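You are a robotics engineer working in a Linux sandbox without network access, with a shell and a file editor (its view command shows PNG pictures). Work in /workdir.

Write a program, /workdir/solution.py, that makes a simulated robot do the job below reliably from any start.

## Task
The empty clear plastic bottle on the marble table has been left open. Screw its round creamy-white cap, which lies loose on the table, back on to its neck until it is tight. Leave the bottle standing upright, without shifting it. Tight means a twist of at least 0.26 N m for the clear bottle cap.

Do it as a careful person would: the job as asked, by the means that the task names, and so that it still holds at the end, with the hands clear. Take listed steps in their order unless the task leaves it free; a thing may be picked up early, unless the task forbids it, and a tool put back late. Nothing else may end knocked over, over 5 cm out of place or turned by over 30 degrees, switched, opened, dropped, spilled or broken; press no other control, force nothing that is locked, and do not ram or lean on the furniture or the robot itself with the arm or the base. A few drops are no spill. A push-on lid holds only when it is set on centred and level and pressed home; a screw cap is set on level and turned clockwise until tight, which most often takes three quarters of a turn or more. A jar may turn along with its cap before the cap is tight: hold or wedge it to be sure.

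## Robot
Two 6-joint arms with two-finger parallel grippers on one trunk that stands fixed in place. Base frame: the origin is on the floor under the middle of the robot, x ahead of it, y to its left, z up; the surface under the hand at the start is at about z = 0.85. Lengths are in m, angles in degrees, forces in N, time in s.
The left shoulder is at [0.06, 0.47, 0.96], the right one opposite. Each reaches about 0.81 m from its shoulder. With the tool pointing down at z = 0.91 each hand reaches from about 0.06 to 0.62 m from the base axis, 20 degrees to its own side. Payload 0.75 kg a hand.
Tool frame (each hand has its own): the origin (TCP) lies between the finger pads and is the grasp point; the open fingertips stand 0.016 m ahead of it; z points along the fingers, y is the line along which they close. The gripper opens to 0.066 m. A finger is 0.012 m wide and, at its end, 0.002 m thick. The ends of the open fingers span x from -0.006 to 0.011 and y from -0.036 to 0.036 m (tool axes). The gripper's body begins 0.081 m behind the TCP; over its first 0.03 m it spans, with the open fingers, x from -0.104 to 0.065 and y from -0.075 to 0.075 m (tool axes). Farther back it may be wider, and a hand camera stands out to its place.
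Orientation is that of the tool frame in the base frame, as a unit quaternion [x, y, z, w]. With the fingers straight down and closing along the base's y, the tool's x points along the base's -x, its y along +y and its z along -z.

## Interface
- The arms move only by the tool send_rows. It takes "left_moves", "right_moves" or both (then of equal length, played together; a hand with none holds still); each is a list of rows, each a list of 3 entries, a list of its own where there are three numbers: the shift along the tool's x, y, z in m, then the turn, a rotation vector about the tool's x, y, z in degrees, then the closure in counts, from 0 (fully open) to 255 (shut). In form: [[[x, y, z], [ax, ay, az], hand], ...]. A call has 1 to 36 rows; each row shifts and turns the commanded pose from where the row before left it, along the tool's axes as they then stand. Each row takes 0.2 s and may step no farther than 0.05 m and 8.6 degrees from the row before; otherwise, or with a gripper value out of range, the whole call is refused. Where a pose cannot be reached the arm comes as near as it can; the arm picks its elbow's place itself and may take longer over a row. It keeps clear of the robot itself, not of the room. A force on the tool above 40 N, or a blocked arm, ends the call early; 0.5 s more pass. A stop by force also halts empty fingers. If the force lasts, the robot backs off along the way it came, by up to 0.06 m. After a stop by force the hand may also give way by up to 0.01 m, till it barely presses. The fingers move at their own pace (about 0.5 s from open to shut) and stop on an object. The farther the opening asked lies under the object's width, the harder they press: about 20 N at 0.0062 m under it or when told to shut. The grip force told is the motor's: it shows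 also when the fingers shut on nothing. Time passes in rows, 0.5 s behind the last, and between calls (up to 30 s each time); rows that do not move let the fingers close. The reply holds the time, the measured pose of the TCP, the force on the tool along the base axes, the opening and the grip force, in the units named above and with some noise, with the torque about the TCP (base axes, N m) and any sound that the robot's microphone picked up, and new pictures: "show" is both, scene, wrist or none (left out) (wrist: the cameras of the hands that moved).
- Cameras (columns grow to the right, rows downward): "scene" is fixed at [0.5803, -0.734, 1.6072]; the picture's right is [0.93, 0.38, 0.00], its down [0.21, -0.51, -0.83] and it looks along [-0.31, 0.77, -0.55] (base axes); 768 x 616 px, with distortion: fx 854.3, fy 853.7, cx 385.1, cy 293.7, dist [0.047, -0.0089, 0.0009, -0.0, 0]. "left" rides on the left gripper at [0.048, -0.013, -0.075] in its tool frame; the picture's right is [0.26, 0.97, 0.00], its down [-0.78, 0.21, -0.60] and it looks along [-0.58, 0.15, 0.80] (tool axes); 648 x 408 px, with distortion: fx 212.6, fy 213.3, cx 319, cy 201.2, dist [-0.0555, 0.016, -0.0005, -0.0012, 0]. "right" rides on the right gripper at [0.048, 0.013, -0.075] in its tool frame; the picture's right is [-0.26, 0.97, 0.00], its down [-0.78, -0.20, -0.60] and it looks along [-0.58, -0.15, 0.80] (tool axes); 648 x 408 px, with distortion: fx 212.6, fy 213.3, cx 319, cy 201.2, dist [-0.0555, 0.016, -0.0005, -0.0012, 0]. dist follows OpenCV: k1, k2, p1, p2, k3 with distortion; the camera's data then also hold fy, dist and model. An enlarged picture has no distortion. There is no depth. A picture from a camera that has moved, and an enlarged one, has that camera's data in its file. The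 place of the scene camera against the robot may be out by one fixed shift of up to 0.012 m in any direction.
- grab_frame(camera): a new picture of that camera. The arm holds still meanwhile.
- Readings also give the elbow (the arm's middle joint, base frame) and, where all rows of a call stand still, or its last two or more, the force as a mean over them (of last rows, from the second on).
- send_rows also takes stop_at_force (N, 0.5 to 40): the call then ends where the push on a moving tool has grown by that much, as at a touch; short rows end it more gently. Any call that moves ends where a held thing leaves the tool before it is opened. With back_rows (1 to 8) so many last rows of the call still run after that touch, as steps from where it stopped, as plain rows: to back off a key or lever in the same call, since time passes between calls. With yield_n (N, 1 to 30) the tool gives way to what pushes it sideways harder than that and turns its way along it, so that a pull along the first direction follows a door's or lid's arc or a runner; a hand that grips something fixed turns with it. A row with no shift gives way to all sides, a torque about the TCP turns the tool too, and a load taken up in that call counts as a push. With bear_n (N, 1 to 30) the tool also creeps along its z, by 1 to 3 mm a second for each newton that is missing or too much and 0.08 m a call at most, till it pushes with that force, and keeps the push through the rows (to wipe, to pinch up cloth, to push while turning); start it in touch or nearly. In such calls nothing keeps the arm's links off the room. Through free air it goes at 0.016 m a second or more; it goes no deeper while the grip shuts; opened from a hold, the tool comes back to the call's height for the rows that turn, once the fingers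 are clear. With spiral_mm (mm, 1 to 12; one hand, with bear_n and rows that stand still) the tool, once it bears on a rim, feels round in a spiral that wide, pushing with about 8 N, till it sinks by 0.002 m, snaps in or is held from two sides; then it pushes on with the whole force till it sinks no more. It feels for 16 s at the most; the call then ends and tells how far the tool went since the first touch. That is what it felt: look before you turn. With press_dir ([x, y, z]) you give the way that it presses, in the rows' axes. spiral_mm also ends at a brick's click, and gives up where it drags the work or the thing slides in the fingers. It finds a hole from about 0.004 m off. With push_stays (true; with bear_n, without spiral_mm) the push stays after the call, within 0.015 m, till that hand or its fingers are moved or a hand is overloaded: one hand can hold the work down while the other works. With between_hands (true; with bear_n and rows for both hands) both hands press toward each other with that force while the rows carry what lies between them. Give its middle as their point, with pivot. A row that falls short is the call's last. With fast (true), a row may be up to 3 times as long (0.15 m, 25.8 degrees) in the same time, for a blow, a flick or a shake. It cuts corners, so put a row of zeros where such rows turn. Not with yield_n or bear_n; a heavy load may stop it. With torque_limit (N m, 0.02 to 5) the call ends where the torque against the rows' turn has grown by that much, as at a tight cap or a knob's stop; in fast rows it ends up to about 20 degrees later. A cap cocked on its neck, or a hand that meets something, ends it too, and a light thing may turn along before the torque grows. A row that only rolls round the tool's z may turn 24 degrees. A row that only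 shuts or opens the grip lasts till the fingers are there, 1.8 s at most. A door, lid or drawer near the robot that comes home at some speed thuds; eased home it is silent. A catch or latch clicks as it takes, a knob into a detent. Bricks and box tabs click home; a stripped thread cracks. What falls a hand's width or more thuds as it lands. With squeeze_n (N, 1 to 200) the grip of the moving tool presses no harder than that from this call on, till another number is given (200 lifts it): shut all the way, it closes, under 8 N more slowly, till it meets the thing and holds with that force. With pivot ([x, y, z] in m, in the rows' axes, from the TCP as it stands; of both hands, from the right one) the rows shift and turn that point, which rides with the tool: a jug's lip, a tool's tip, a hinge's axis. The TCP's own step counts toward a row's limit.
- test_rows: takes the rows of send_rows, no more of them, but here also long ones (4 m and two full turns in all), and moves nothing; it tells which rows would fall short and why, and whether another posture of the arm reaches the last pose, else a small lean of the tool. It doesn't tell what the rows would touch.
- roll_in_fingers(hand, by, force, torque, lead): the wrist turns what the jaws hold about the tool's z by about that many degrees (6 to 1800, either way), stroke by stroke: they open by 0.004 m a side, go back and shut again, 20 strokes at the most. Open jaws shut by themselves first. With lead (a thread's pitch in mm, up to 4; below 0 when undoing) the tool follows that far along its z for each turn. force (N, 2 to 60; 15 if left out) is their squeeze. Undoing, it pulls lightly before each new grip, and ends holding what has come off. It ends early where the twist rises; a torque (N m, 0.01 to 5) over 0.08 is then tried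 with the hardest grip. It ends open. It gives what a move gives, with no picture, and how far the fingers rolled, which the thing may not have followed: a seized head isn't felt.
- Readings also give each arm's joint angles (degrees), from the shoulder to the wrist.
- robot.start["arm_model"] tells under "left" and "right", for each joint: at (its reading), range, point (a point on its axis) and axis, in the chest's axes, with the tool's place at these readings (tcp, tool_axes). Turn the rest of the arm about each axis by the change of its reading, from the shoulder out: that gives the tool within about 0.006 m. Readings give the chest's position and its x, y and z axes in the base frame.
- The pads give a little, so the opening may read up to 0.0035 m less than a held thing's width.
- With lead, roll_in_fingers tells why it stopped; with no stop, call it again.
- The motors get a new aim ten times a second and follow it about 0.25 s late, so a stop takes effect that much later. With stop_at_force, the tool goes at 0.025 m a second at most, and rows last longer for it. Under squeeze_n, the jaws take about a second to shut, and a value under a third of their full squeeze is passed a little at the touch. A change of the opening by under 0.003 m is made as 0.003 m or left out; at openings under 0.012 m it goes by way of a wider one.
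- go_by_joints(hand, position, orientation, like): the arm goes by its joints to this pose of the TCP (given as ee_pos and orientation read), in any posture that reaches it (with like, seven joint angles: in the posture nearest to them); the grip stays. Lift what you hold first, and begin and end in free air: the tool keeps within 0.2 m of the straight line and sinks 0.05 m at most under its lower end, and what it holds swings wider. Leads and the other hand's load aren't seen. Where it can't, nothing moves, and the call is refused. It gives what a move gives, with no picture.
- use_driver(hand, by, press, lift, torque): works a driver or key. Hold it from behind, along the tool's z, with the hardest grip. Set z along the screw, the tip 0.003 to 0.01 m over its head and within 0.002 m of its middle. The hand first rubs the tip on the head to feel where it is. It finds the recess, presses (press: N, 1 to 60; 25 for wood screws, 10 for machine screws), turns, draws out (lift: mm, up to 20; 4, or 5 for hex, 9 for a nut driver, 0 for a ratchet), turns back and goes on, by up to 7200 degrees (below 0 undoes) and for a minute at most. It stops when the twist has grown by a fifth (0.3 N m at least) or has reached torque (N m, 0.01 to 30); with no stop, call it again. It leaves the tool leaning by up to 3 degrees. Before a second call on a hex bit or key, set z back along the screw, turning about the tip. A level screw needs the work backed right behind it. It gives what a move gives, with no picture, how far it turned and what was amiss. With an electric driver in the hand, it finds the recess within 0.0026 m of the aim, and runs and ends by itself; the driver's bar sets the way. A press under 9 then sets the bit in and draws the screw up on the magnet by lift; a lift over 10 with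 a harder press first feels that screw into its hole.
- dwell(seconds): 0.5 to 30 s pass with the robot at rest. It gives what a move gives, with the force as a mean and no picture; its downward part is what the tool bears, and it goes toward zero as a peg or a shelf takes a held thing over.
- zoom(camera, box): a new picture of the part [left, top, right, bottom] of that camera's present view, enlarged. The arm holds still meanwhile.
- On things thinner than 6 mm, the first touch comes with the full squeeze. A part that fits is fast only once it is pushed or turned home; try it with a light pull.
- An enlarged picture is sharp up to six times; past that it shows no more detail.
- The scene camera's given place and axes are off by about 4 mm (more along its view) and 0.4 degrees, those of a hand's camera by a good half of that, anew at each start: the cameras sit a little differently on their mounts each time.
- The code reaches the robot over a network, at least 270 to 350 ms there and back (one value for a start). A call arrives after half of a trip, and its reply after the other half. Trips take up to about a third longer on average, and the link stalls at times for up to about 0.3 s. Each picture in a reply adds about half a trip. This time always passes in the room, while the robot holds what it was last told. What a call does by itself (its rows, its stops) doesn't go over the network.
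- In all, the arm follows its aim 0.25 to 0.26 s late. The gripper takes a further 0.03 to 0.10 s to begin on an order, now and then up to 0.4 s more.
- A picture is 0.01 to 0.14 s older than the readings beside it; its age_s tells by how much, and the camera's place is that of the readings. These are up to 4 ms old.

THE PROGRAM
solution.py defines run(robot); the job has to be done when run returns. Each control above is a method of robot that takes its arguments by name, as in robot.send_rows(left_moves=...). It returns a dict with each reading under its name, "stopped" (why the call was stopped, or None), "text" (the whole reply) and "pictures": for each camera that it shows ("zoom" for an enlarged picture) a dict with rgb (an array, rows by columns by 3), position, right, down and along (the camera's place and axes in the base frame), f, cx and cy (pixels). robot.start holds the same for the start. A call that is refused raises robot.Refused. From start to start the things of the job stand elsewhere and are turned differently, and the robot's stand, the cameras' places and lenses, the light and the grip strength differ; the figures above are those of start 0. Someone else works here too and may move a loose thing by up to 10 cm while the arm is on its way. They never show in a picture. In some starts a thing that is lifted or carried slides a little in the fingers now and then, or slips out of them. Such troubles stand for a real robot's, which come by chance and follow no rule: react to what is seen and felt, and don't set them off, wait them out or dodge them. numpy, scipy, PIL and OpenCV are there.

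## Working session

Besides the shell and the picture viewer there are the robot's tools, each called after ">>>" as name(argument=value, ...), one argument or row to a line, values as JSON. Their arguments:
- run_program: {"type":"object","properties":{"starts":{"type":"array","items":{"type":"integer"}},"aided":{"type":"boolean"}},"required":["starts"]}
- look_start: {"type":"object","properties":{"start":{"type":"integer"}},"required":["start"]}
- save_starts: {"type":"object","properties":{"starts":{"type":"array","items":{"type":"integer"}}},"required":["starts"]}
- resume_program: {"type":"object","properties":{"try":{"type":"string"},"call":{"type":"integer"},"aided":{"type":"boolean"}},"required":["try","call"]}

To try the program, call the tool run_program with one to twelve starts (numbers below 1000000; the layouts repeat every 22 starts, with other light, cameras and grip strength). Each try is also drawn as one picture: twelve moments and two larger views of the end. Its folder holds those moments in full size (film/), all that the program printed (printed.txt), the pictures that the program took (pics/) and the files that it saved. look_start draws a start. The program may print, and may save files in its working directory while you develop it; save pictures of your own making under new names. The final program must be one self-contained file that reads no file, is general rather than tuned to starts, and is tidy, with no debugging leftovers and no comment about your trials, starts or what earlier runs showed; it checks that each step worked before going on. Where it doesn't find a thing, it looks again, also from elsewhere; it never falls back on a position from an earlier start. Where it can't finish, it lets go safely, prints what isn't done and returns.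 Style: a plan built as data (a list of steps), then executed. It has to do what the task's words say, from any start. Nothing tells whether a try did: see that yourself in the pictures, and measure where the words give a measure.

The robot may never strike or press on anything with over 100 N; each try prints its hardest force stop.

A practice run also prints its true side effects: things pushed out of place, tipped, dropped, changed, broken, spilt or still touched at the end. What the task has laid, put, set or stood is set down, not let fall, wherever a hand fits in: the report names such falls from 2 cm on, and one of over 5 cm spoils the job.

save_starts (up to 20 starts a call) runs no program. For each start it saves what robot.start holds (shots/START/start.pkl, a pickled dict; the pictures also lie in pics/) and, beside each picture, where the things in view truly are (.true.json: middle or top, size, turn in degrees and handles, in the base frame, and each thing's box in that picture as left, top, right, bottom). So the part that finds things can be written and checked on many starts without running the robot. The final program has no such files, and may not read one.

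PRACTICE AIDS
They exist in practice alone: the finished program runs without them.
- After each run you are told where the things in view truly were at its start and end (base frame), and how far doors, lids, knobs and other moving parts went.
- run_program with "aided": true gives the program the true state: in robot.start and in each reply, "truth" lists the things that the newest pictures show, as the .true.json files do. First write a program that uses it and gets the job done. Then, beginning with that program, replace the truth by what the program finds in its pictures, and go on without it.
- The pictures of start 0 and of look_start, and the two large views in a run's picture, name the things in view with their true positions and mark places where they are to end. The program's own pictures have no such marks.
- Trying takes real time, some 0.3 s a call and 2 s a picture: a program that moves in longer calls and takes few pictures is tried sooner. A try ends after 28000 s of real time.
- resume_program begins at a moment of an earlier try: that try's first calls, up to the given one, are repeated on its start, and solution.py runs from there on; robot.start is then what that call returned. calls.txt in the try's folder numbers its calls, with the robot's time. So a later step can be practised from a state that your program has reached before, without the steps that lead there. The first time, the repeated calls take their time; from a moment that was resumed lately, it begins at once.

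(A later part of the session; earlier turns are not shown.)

```bash
cd /workdir; ls; wc -l src/*; cat src/p1.py src/p2.py
```

```text
dev
pics
runs
shots
solution.py
src
start0
view
   51 src/hook.py
   82 src/p1.py
  272 src/p2.py
  286 src/p3.py
  527 src/p4.py
   12 src/x1.py
   16 src/x2.py
   32 src/x3.py
 1278 total
"""Screw the loose cap on to the clear bottle.

One hand holds the bottle by its shoulder; the other fetches the cap, sets it on the neck and
turns it tight.  Both things are found by fitting their edges in the pictures.  The bottle, seen
from above, also shows how each hand truly stands, which the motors' readings do not.
Lengths are in m and angles in degrees, unless a name or a comment says otherwise.
"""
from dataclasses import dataclass
from typing import Callable

import cv2
import numpy as np
from scipy.spatial import cKDTree
from scipy.spatial.transform import Rotation

UP = np.array([0.0, 0.0, 1.0])
TABLE = 0.85

# Heights over the bottle's foot, and the cap's size.
COLLAR, MOUTH, CAP_SEAT, HOLD_HEIGHT = 0.096, 0.112, 0.103, 0.085
CAP_HEIGHT, CAP_WIDTH = 0.016, 0.0425


class Failed(Exception):
    """A step did not work out. `resume` names the step to go on from, if not the usual one."""

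    def __init__(self, reason, resume=None):
        super().__init__(reason)
        self.resume = resume


# ---------------------------------------------------------------- geometry

def unit(v):
    return v / np.linalg.norm(v, axis=-1, keepdims=True)


def length(v):
    return float(np.linalg.norm(v))


def turn(vector):
    """Rotation matrix of a rotation vector."""
    return Rotation.from_rotvec(vector, degrees=True).as_matrix()


def turn_vector(matrix):
    return Rotation.from_matrix(matrix).as_rotvec(degrees=True)


def upright(axis):
    """The smallest rotation that makes an axis vertical."""
    return Rotation.align_vectors([UP], [axis])[0].as_matrix()


def tilt_of(axis):
    return float(np.degrees(np.arccos(np.clip(axis[2], -1, 1))))


def bearing(v):
    return float(np.degrees(np.arctan2(v[1], v[0])))


def wrap(angle):
    return (angle + 180) % 360 - 180


def hand_axes(heading, lean=0.0, roll=0.0):
    """Fingers down, then tipped forward along the heading by lean, then rolled clockwise."""
    return turn(heading * UP) @ turn([0, 180 - lean, 0]) @ turn(roll * UP)


def box_points(low, high):
    """Points that fill a box given in mm."""
    sides = [np.linspace(a, b, int(np.ceil((b - a) / 14)) + 1) for a, b in zip(low, high)]
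    return np.stack(np.meshgrid(*sides), -1).reshape(-1, 3) / 1000


def gap(points, others):
    return float(cKDTree(others).query(points)[0].min())


# ---------------------------------------------------------------- shapes
# A shape is a table of edge points: position, tangent, and a sign that tells which side of the
# edge is the brighter one (0: either).  A round thing's own x axis points at the camera.

def ring(height, radius, count, first=0, last=360, sign=0):
    """Edge points on a level circle, given in mm."""
    angle = np.radians(first + (np.arange(count) + 0.5) / count * (last - first))
    c, s, one = np.cos(angle), np.sin(angle), np.ones(count)
    return np.c_[radius * c / 1000, radius * s / 1000, height * one / 1000, -s, c, 0 * one, sign * one]


def outline(corners, eye, count, sign=0, cut=None):
    """Edge points on the outline of a convex body, without the edges between `cut` corners."""
    rays = corners - eye
    along = unit(rays.mean(0))
    across = unit(np.cross(along, np.eye(3)[np.argmin(np.abs(along))]))
    flat = np.c_[rays @ across, rays @ np.cross(along, across)] / (rays @ along)[:, None]
    a = cv2.convexHull((flat * 1000).astype(np.float32), returnPoints=False)[:, 0]
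    b = np.roll(a, -1)
    if cut is not None:
        keep = ~(cut[a] & cut[b])
        a, b = a[keep], b[keep]
    arc = np.r_[0, np.cumsum(np.linalg.norm(flat[b] - flat[a], axis=1))]
    at = (np.arange(count) + 0.5) / count * arc[-1]
    k = np.searchsorted(arc, at) - 1
    step = corners[b[k]] - corners[a[k]]
    share = (at - arc[k]) / (arc[k + 1] - arc[k])
    return np.c_[corners[a[k]] + step * share[:, None], unit(step), np.full(count, sign)]


BOTTLE_PROFILE = [(0, 33), (1.5, 36.3), (5, 37), (58, 37), (62.5, 36), (66, 34), (89, 19)]
BOTTLE_BODY = np.vstack([ring(h, r, 120)[:, :3] for h, r in BOTTLE_PROFILE])
CAP_BODY = np.vstack([ring(h, r, 120)[:, :3] for h, r in [(0, 21.8), (1, 21.5), (15, 21.4), (16, 20.4)]])
BOTTLE_SKIN = np.vstack([ring(h, np.interp(h, [60, 88], [37, 22]), 24)[:, :3] for h in range(0, 113, 8)])
HAND_BODY = np.vstack([box_points(*box) for box in [
    ((-8, -42, -15), (15, 42, 16)),       # fingertips
    ((-20, -58, -78), (25, 58, -28)),     # fingers
    ((-22, -75, -104), (22, 75, -78)),    # rail
    ((-32, -33, -230), (32, 33, -78)),    # motor and wrist
    ((32, -22, -95), (66, 22, -70)),      # camera
    ((-108, -24, -135), (-32, 24, -81)),  # mount on the other side
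]])


def bottle_edges(eye):
    """Outline, collar, the ring in the base, and the far rim of the mouth."""
    return np.vstack([outline(BOTTLE_BODY, eye, 64), ring(91, 21, 28, -85, 85), ring(95.7, 21, 36),
                      ring(96, 18.5, 20, -80, 80), ring(3, 24.25, 40), ring(112.3, 18.55, 14, 105, 255)])


def neck_edges(eye):
    """What a cap over the mouth leaves in view of the bottle: above all, the near side of its collar."""
    return np.vstack([outline(BOTTLE_BODY, eye, 40), ring(91, 21, 36, -90, 90), ring(95.5, 21, 20, -80, 80),
                      ring(96, 18.5, 24, -80, 80), ring(3, 24.25, 32)])


def cap_edges(eye):
    """The bright top and, as far as the side shows, its ribs and lower rim."""
    parts = [ring(15.6, 21.2, 48, sign=1)]
    count = int(16 * min(1.0, 2 * (eye[0] - 0.022) / max(eye[2], 1e-3)))
    if count > 4:
        ribs = ring(7, 21.8, count, -50, 50)
        ribs[:, 3:6] = UP
        parts += [ribs, ring(0, 21.8, count, -65, 65)]
    return np.vstack(parts)


def near_cap_edges(eye):
    """Outline and near top edge, for close views in which the hand shades the cap."""
    parts = [outline(CAP_BODY, eye, 96)]
    if eye[0] > 0.03:
        parts.append(ring(15.5, 21.0, 24, -60, 60))
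    return np.vstack(parts)


def finger_edges(eye, opening):
    """Outline of the two dark wedges that are a hand's fingertips, in the tool frame."""
    parts = []
    for side in (1, -1):
        corners = np.array([[x, side * (opening * 500 + 0.1 * d + t), 16 - d] for d in (0, 35)
                            for x in (-1 - 0.27 * d, 9 + 0.22 * d) for t in (0, 1.3 + 0.36 * d)]) / 1000
        parts.append(outline(corners, eye, 60, sign=0.4, cut=corners[:, 2] < 0))
    return np.vstack(parts)


@dataclass(frozen=True)
class Thing:
    name: str
    edges: Callable
    key: float     # height of its clearest edges
    middle: float  # height of its middle
    size: float    # radius of a ball that holds it
    sure: float    # edge score from which a fit counts


BOTTLE = Thing('bottle', bottle_edges, key=0.09, middle=0.058, size=0.055, sure=0.36)
NECK = Thing('bottle', neck_edges, key=0.09, middle=0.07, size=0.045, sure=0.2)
CAP = Thing('cap', cap_edges, key=0.016, middle=0.008, size=0.026, sure=0.56)
NEAR_CAP = Thing('cap', near_cap_edges, key=0.016, middle=0.008, size=0.026, sure=0.38)


# ---------------------------------------------------------------- fitting shapes to pictures

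class Picture:
    """A picture with its camera, and the directions of its edges."""

    def __init__(self, data, eye, axes, contrast=0.001):
        self.data, self.eye, self.axes, self.contrast = data, eye, axes, contrast
        self.grey = np.log(data['rgb'].astype(np.float32).mean(2) + 25)
        self.fields, self.mask = {}, np.ones_like(self.grey)

    def pixel(self, points):
        d = self.data
        p = ((np.asarray(points) - self.eye) @ self.axes.T).astype(np.float32)
        depth = np.maximum(p[..., 2], 1e-3)
        a, b = p[..., 0] / depth, p[..., 1] / depth
        if 'dist' in d:
            k1, k2, p1, p2, _ = (float(k) for k in d['dist'])
            r = np.minimum(a * a + b * b, 4)
            k = 1 + r * (k1 + k2 * r)
            a, b = a * k + 2 * p1 * a * b + p2 * (r + 2 * a * a), b * k + p1 * (r + 2 * b * b) + 2 * p2 * a * b
        return np.stack([a * d['f'] + d['cx'], b * d.get('fy', d['f']) + d['cy']], -1).astype(np.float32)

    def shows(self, points):
        pixels = self.pixel(points)
        return ((pixels > 0) & (pixels < self.grey.shape[::-1])).all(-1)

    def scale(self, point):
        """Pixels per metre at a point."""
        return self.data['f'] / max((point - self.eye) @ self.axes[2], 0.02)

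    def hide(self, points):
        """Leave out the edges of a convex thing that stands in the way."""
        hull = cv2.convexHull(self.pixel(points)).round().astype(np.int32)
        cv2.fillConvexPoly(self.mask, hull, 0)
        cv2.polylines(self.mask, [hull], True, 0, 9)

    def field(self, spread):
        """Edge directions without and with their sign; a faint edge counts nearly like a strong one."""
        spread = round(spread * 2) / 2
        if not self.fields:
            smooth = cv2.GaussianBlur(self.grey, (0, 0), 1.0)
            gx, gy = cv2.Sobel(smooth, cv2.CV_32F, 1, 0), cv2.Sobel(smooth, cv2.CV_32F, 0, 1)
            size = np.hypot(gx, gy) + 1e-9
            weight = self.mask / (size + 2 * np.median(size) + self.contrast)
            layers = [(gx * gx - gy * gy) / size, 2 * gx * gy / size, gx, gy]
            self.fields[0] = (np.dstack(layers) * weight[..., None]).astype(np.float32)
        if spread not in self.fields:
            self.fields[spread] = cv2.GaussianBlur(self.fields[0], (0, 0), spread)
        return self.fields[spread]

    def support(self, edges, origins, frames, spread):
        """For each of some like poses of a shape: how well the picture's edges follow it, up to 1."""
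        pixels = self.pixel(origins[:, None] + edges[:, :3] @ frames)
        seen = cv2.remap(self.field(spread), pixels, None, cv2.INTER_LINEAR)
        mid = len(origins) // 2
        ahead = (edges[:, :3] + 3e-4 * edges[:, 3:6]) @ (frames if frames.ndim == 2 else frames[mid])
        tx, ty = unit(self.pixel(origins[mid] + ahead) - pixels[mid] + 1e-6).T
        sign = edges[:, 6]
        wanted = np.c_[(1 - sign) * (ty * ty - tx * tx), (1 - sign) * -2 * tx * ty, sign * ty, -sign * tx]
        return seen.reshape(len(origins), -1) @ wanted.ravel().astype(np.float32) / len(edges)


@dataclass
class Fit:
    foot: np.ndarray
    axis: np.ndarray = None
    score: float = 0.0

    def at(self, height):
        return self.foot + height * self.axis

    def points(self, body):
        return self.foot + body @ upright(self.axis)


def best_of(fits):
    return max(fits, key=lambda fit: fit.score)


def facing(foot, axis, eye):
    """Axes, as rows, of a round thing whose x points at the camera."""
    x = eye - foot
    x = unit(x - (x * axis).sum(-1, keepdims=True) * axis)
    return np.stack([x, np.cross(axis, x), np.broadcast_to(axis, x.shape)], -2)


def climb(score, start, spread, seed=0, count=240, rounds=9):
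    """Maximise a score by the cross-entropy method."""
    random = np.random.default_rng(seed)
    mean, root = np.array(start, float), np.diag(spread)
    for _ in range(rounds):
        tries = mean + random.standard_normal((count, len(mean))) @ root.T
        tries[count // 2] = mean
        best = tries[np.argsort(-score(tries))[:count // 8]]
        mean = best.mean(0)
        root = np.linalg.cholesky(0.7 * np.cov(best.T) + 0.3 * root @ root.T + 1e-16 * np.eye(len(mean)))
    return mean, float(score(mean[None])[0])


def refine(picture, thing, fit, doubt, blur, seed=0):
    """Improve a pose. `doubt` is how far it may be off across the view, along it, and in tilt."""
    frame = facing(fit.foot, fit.axis, picture.eye)
    edges = thing.edges(frame @ (picture.eye - fit.foot))
    centre = fit.at(thing.key)
    ray = unit(centre - picture.eye)
    shifts = np.array([frame[1], np.cross(ray, frame[1]), ray])

    def pose(x):
        axis = unit(fit.axis + x[..., 3:] @ frame[:2])
        return centre + x[..., :3] @ shifts - thing.key * axis, axis

    def score(x):
        feet, axes = pose(x)
        return picture.support(edges, feet, facing(feet, axes, picture.eye), blur)

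    across, along, tilt = doubt
    best, value = climb(score, np.zeros(5), [across, across, along, np.radians(tilt), np.radians(tilt)], seed)
    return Fit(*pose(best), value)


def fit_near(picture, thing, guess, doubt, tries=4):
    """The best pose near a guess, coarse to fine."""
    blur = max(1.0, 0.0007 * picture.scale(guess.foot))
    fine = (0.0007, min(doubt[1], 0.002), min(doubt[2], 1.0))
    coarse = [refine(picture, thing, guess, doubt, blur, seed) for seed in range(tries)]
    return best_of(refine(picture, thing, fit, fine, 0.5) for fit in coarse)


def likely_places(picture, thing, centre, reach, most):
    """The places on the table round a centre that look most like the thing."""
    tile = 0.09
    cells = np.arange(-tile / 2, tile / 2, 0.003)
    patch = np.stack(np.meshgrid(cells, cells, [0]), -1).reshape(-1, 3)
    count = int(np.ceil(reach / tile - 0.5))
    feet, values = [], []
    for i in range(-count, count + 1):
        for j in range(-count, count + 1):
            middle = centre + [tile * i, tile * j, 0]
            if picture.shows(middle + patch[::29]).any():
                frame = facing(middle, UP, picture.eye)
                edges = thing.edges(frame @ (picture.eye - middle))
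                feet.extend(middle + patch)
                values.extend(picture.support(edges, middle + patch, frame, 0.0015 * picture.scale(middle)))
    feet, values, places = np.array(feet), np.array(values), []
    while len(places) < most and len(values):
        places.append(Fit(feet[np.argmax(values)], UP))
        far = np.linalg.norm(feet - places[-1].foot, axis=1) > 0.015
        feet, values = feet[far], values[far]
    return places


def fit_fingers(pictures, position, axes, opening, doubt):
    """The pose of a hand whose fingertips the pictures show, and the fit's score."""
    shapes = [finger_edges(axes.T @ (picture.eye - position), opening) for picture in pictures]

    def scorer(blur):
        def score(x):
            frames = np.swapaxes(turn(x[:, 3:]) @ axes, 1, 2)
            values = [p.support(s, position + x[:, :3], frames, blur) for p, s in zip(pictures, shapes)]
            return np.mean(values, 0) - 2e-4 * (x[:, 3:] ** 2).sum(1)
        return score

    fits = []
    for seed in range(4):
        x, _ = climb(scorer(10), np.zeros(6), [doubt] * 3 + [1] * 3, seed, count=500)
        x, _ = climb(scorer(3), x, [0.001] * 3 + [1.5] * 3, seed)
        fits.append(climb(scorer(1), x, [0.0004] * 3 + [0.7] * 3, seed))
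    x, score = max(fits, key=lambda fit: fit[1])
    return position + x[:3], turn(x[3:]) @ axes, score
```

```bash
cd /workdir; cat src/p3.py
```

```text
# ---------------------------------------------------------------- the robot

class Link:
    """The robot, with its newest readings."""

    def __init__(self, robot):
        self.robot, self.readings = robot, dict(robot.start)

    def call(self, control, **arguments):
        reply = getattr(self.robot, control)(**arguments)
        self.readings.update(reply)
        return reply


class Camera:
    """The fixed camera."""
    doubt = (0.003, 0.002, 0.2)

    def __init__(self, link, name):
        self.link, self.name = link, name

    def place(self, eye, axes):
        return eye, axes

    def take(self, control, **arguments):
        data, = self.link.call(control, camera=self.name, **arguments)['pictures'].values()
        axes = Rotation.from_matrix(np.array([data['right'], data['down'], data['along']])).as_matrix()
        return Picture(data, *self.place(np.array(data['position'], float), axes))

    def frame(self):
        return self.take('grab_frame')

    def close_up(self, frame, point, radius):
        """An enlarged picture of the ball round a point; `frame` is this camera's whole view."""
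        size = np.array(frame.grey.shape[::-1])
        rim = frame.pixel(point + radius * np.vstack([frame.axes[:2], -frame.axes[:2]]))
        half = size * np.clip((np.ptp(rim, axis=0) / size).max(), 1 / 6, 0.98) / 2
        middle = np.clip((rim.min(0) + rim.max(0)) / 2, half, size - half)
        return self.take('zoom', box=[int(v) for v in (*(middle - half), *(middle + half))])


class HandCamera(Camera):
    """A hand's camera; `shift` is where it truly sits against its given place, in the tool frame."""
    doubt = (0.004, 0.006, 2.5)

    def __init__(self, arm):
        super().__init__(arm.link, arm.side)
        self.arm, self.shift = arm, np.zeros(3)

    def place(self, eye, axes):
        tcp, tool = self.arm.pose()
        return tcp + self.arm.level @ (eye - tcp) + tool @ self.shift, axes @ self.arm.level.T


class Arm:
    """One arm. Orientations are true ones: `level` turns what the motors read into them."""
    JOINTS = [0, 1, 3, 4, 5, 6]
    SLACK = np.array([0.05, 0.8, 0.4, 0.1, 0.15, 0.1])  # half the play that friction leaves a joint
    NIMBLE = [0, 3, 4, 5]                                # the joints with little of it
    WRIST, REACH = 0.2, 0.59                             # TCP to wrist, and wrist to shoulder at most

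    def __init__(self, link, side):
        self.link, self.side = link, side
        model, chest = link.readings['arm_model'][side], np.array(link.readings['chest position'])
        self.home_joints = np.array(model['at'])[self.JOINTS]
        self.joint_axes = unit(np.array(model['axis'])[self.JOINTS])
        self.joint_points = np.array(model['point'])[self.JOINTS] + chest
        self.limits = np.array(model['range'])[self.JOINTS]
        self.home = np.array(model['tcp']) + chest, Rotation.from_matrix(np.array(model['tool_axes']).T).as_matrix()
        self.shoulder = self.joint_points[1]
        self.level = np.eye(3)
        self.camera = HandCamera(self)
        self.closure = 0
        self.aim = self.joints()                          # the joint angles last commanded
        self.sag = np.array([0, -0.4, 0, 0, -0.1, 0])     # aim less angle, in the middle of the play

    def read(self, name):
        return np.array(self.link.readings[f'{self.side}_{name}'])

    def pose(self):
        return self.read('ee_pos'), self.level @ Rotation.from_quat(self.read('orientation')).as_matrix()

    def heading(self, point):
        return bearing(point - self.shoulder)

    # Kinematics

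    def forward(self, joints):
        """Position, orientation and Jacobian (per radian) of the tool, and where the joints are."""
        rotation, shift, axes, points = np.eye(3), np.zeros(3), [], []
        for axis, point, step in zip(self.joint_axes, self.joint_points,
                                     turn(self.joint_axes * (joints - self.home_joints)[:, None])):
            axes.append(rotation @ axis)
            points.append(rotation @ point + shift)
            shift = shift + rotation @ (point - step @ point)
            rotation = rotation @ step
        position = rotation @ self.home[0] + shift
        jacobian = np.vstack([np.cross(axes, position - np.array(points)).T, np.transpose(axes)])
        return position, self.level @ rotation @ self.home[1], jacobian, points

    def inverse(self, position, axes, joints):
        """The joint angles near the given ones for a pose, or None."""
        weight = np.array([1, 1, 1, 0.2, 0.2, 0.2])
        for _ in range(60):
            at, facing_now, jacobian, _ = self.forward(joints)
            error = weight * np.r_[position - at, np.radians(self.level.T @ turn_vector(axes @ facing_now.T))]
            if length(error) < 2e-5:
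                return joints
            jacobian = weight[:, None] * jacobian
            step = np.degrees(np.linalg.solve(jacobian.T @ jacobian + 1e-5 * np.eye(6), jacobian.T @ error))
            joints = joints + step / max(1, np.abs(step).max() / 15)
        return None

    def joints(self):
        read = self.read('joint angles')[self.JOINTS]
        exact = self.inverse(*self.pose(), read)
        return read if exact is None else exact

    def reaches(self, position, axes):
        return length(position - self.WRIST * (self.level.T @ axes)[:, 2] - self.shoulder) < self.REACH

    def posture_for(self, position, axes):
        """Joint angles for a pose, with the elbow up and the forearm unrolled, or None."""
        swivel = self.home_joints[0] + self.joint_axes[0, 2] * (self.heading(position) - self.heading(self.home[0]))
        for pitch in (80, -45):
            joints = self.inverse(position, axes, np.array([swivel, 15, 85, 0, pitch, 0.0]))
            if joints is not None:
                joints = wrap(joints)
                if abs(joints[3]) < 80 and (joints > self.limits[:, 0]).all() and (joints < self.limits[:, 1]).all():
                    return joints
        return None

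    def posture(self, position, axes):
        joints = self.posture_for(position, axes)
        if joints is None:
            raise Failed(f'the {self.side} hand cannot reach {np.round(position, 2)}')
        return joints

    def leaning(self, position, roll=0.0):
        """The steepest orientation in which the hand reaches a position."""
        for lean in range(0, 80, 2):
            axes = hand_axes(self.heading(position), lean, roll)
            if self.reaches(position, axes):
                break
        return position, axes

    def nearest(self, position, axes):
        """The pose, drawn towards the shoulder as far as its reach asks."""
        inward = unit((self.shoulder - position) * [1, 1, 0])
        for distance in np.arange(0, 0.3, 0.005):
            if self.reaches(position + distance * inward, axes):
                break
        return position + distance * inward, axes

    def body(self, joints):
        """Points that fill the hand and the forearm in a posture."""
        position, axes, _, points = self.forward(joints)
        forearm = np.linspace(position - self.WRIST * axes[:, 2], points[2], 12)
        rods = [forearm + offset for offset in 0.035 * np.vstack([np.eye(3), -np.eye(3)])]
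        return np.vstack([position + HAND_BODY @ axes.T, *rods])

    # Motion

    def send(self, aims, **options):
        """Run the joints through a list of aims. Gives the last reply."""
        poses = [self.forward(aim)[:2] for aim in [self.aim, *aims]]
        rows = [[(old.T @ (to - at)).tolist(), turn_vector(old.T @ new).tolist(), self.closure]
                for (at, old), (to, new) in zip(poses, poses[1:])]
        before = self.joints()
        for first in range(0, len(rows), 36):
            reply = self.link.call('send_rows', **{f'{self.side}_moves': rows[first:first + 36]}, **options)
            if reply['stopped'] or 'out of reach' in reply['text']:
                self.aim = self.joints()
                return reply
        self.aim = np.array(aims[-1])
        now = self.joints()
        if 'bear_n' in options:
            self.aim = now + self.sag
        else:
            lag, moved = self.aim - now, now - before
            self.sag = np.where(np.abs(moved) > 0.2, lag - np.sign(moved) * self.SLACK, self.sag)
            self.sag = np.clip(self.sag, lag - 1.5 * self.SLACK, lag + 1.5 * self.SLACK)
        return reply

    def drive(self, aims, step):
        """Move through free air along aims, in rows no longer than step."""
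        path = [self.aim]
        for aim in aims:
            start, count = path[-1], 1
            while True:
                piece = np.linspace(start, aim, count + 1)
                poses = [self.forward(joints) for joints in piece]
                if all(length(a[0] - b[0]) < step and length(turn_vector(a[1].T @ b[1])) < 8.4
                       for a, b in zip(poses, poses[1:])):
                    break
                count += 1 + count // 4
            path.extend(piece[1:])
        reply = self.send(path[1:] + path[-1:])
        if reply['stopped']:
            raise Failed(f'the {self.side} hand was stopped on its way')

    def aim_for(self, joints):
        return joints + self.sag + self.SLACK * np.clip((joints - self.joints()) / 0.1, -1, 1)

    def swing(self, position, axes, step=0.04):
        """Go to a pose by the joints."""
        joints = self.posture(position, axes)
        if joints[4] * self.aim[4] > 0:
            return self.drive([self.aim_for(joints)], step)
        # The wrist bends through straight on the way, which rows of poses cannot describe.
        reply = self.link.call('go_by_joints', hand=self.side, position=position.tolist(), like=np.insert(joints, 2, 0).tolist(),
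                               orientation=Rotation.from_matrix(self.level.T @ axes).as_quat().tolist())
        DBG('by joints', joints, self.joints(), reply['time_s'])  #DBG
        if reply['stopped']:
            self.aim = self.joints()
            raise Failed(f'the {self.side} hand was stopped on its way')
        self.aim = joints

    def slide(self, position, axes, step=0.025):
        """Go to a pose in a straight line."""
        start, old = self.pose()
        first = joints = self.joints()
        rotation = turn_vector(old.T @ axes)
        count = int(max(length(position - start) / 0.02, length(rotation) / 8)) + 1
        path = []
        for share in np.arange(1, count + 1) / count:
            joints = self.inverse(start + share * (position - start), old @ turn(share * rotation), joints)
            if joints is None:
                raise Failed(f'the {self.side} hand cannot reach {np.round(position, 2)}')
            path.append(joints)
        self.drive([b + self.sag + self.SLACK * np.clip((b - a) / 0.1, -1, 1)
                    for a, b in zip([first, *path], path)], step)

    def settle(self, position, axes, across=0.0008, along=0.002, angle=0.7):
        """Work off what friction has left of a move, with the nimble joints alone where they will do."""
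        for _ in range(8):
            at, now = self.pose()
            weight = np.zeros((6, 6))
            weight[:3, :3] = now.T / np.array([across, across, along])[:, None]
            weight[3:, 3:] = np.eye(3) / np.radians(angle)
            error = weight @ np.r_[position - at, np.radians(self.level.T @ turn_vector(axes @ now.T))]
            DBG('settle', self.side, (now.T @ (position - at) * 1000).round(1), turn_vector(now.T @ axes).round(1), self.sag.round(1))  #DBG
            if length(error[:3]) < 1 and length(error[3:]) < 1.2:
                return
            joints = self.joints()
            jacobian = weight @ self.forward(joints)[2]
            step = np.zeros(6)
            step[self.NIMBLE] = np.linalg.lstsq(jacobian[:, self.NIMBLE], error, rcond=None)[0]
            if length(jacobian @ step - error) > 0.9:
                step = np.linalg.solve(jacobian.T @ jacobian + 10 * np.eye(6), jacobian.T @ error)
            step, lag = np.degrees(step), self.aim - joints
            lead = np.where(step > 0, np.maximum(lag, self.sag + self.SLACK), np.minimum(lag, self.sag - self.SLACK))
            self.drive([joints + np.where(np.abs(step) > 0.03, step + lead, self.sag)], 0.02)

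    def go(self, position, axes, step=0.025, **tolerances):
        self.slide(position, axes, step)
        self.settle(position, axes, **tolerances)

    def shift(self, by):
        """Move the aim of a hand that is held fast."""
        row = [(self.pose()[1].T @ by).tolist(), [0, 0, 0], self.closure]
        self.link.call('send_rows', **{f'{self.side}_moves': [row] + [[[0, 0, 0], *row[1:]]] * 2})
        self.aim = self.joints() + self.sag

    def press(self, seconds, **options):
        """Bear down lightly."""
        self.send([self.aim] * round(seconds / 0.2), bear_n=4, press_dir=(self.pose()[1].T @ -UP).tolist(), **options)

    def twist(self, angle, pivot, **options):
        """Turn clockwise about the vertical through a point of the tool. Gives angle and torque."""
        before = self.pose()[1]
        down, count, still = before.T @ -UP, int(np.ceil(abs(angle) / 8)), [0, 0, 0]
        rows = [[still, (down * angle / count).tolist(), self.closure]] * count + [[still, still, self.closure]] * 2
        self.link.call('send_rows', **{f'{self.side}_moves': rows}, pivot=pivot.tolist(),
                       press_dir=(np.sign(angle) * down).tolist(), **options)
        self.aim = self.joints() + self.sag
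        axes = self.pose()[1]
        return -turn_vector(axes @ before.T)[2], -(self.level @ self.read('wrist_torque')) @ axes[:, 2] / down[2]

    def grip(self, opening, squeeze=40):
        """Open or shut the fingers where the hand is. Gives the opening they came to."""
        self.closure = int(round(255 * (1 - opening / 0.066)))
        self.send([self.joints() + self.sag], squeeze_n=squeeze)
        return float(self.read('width'))
```

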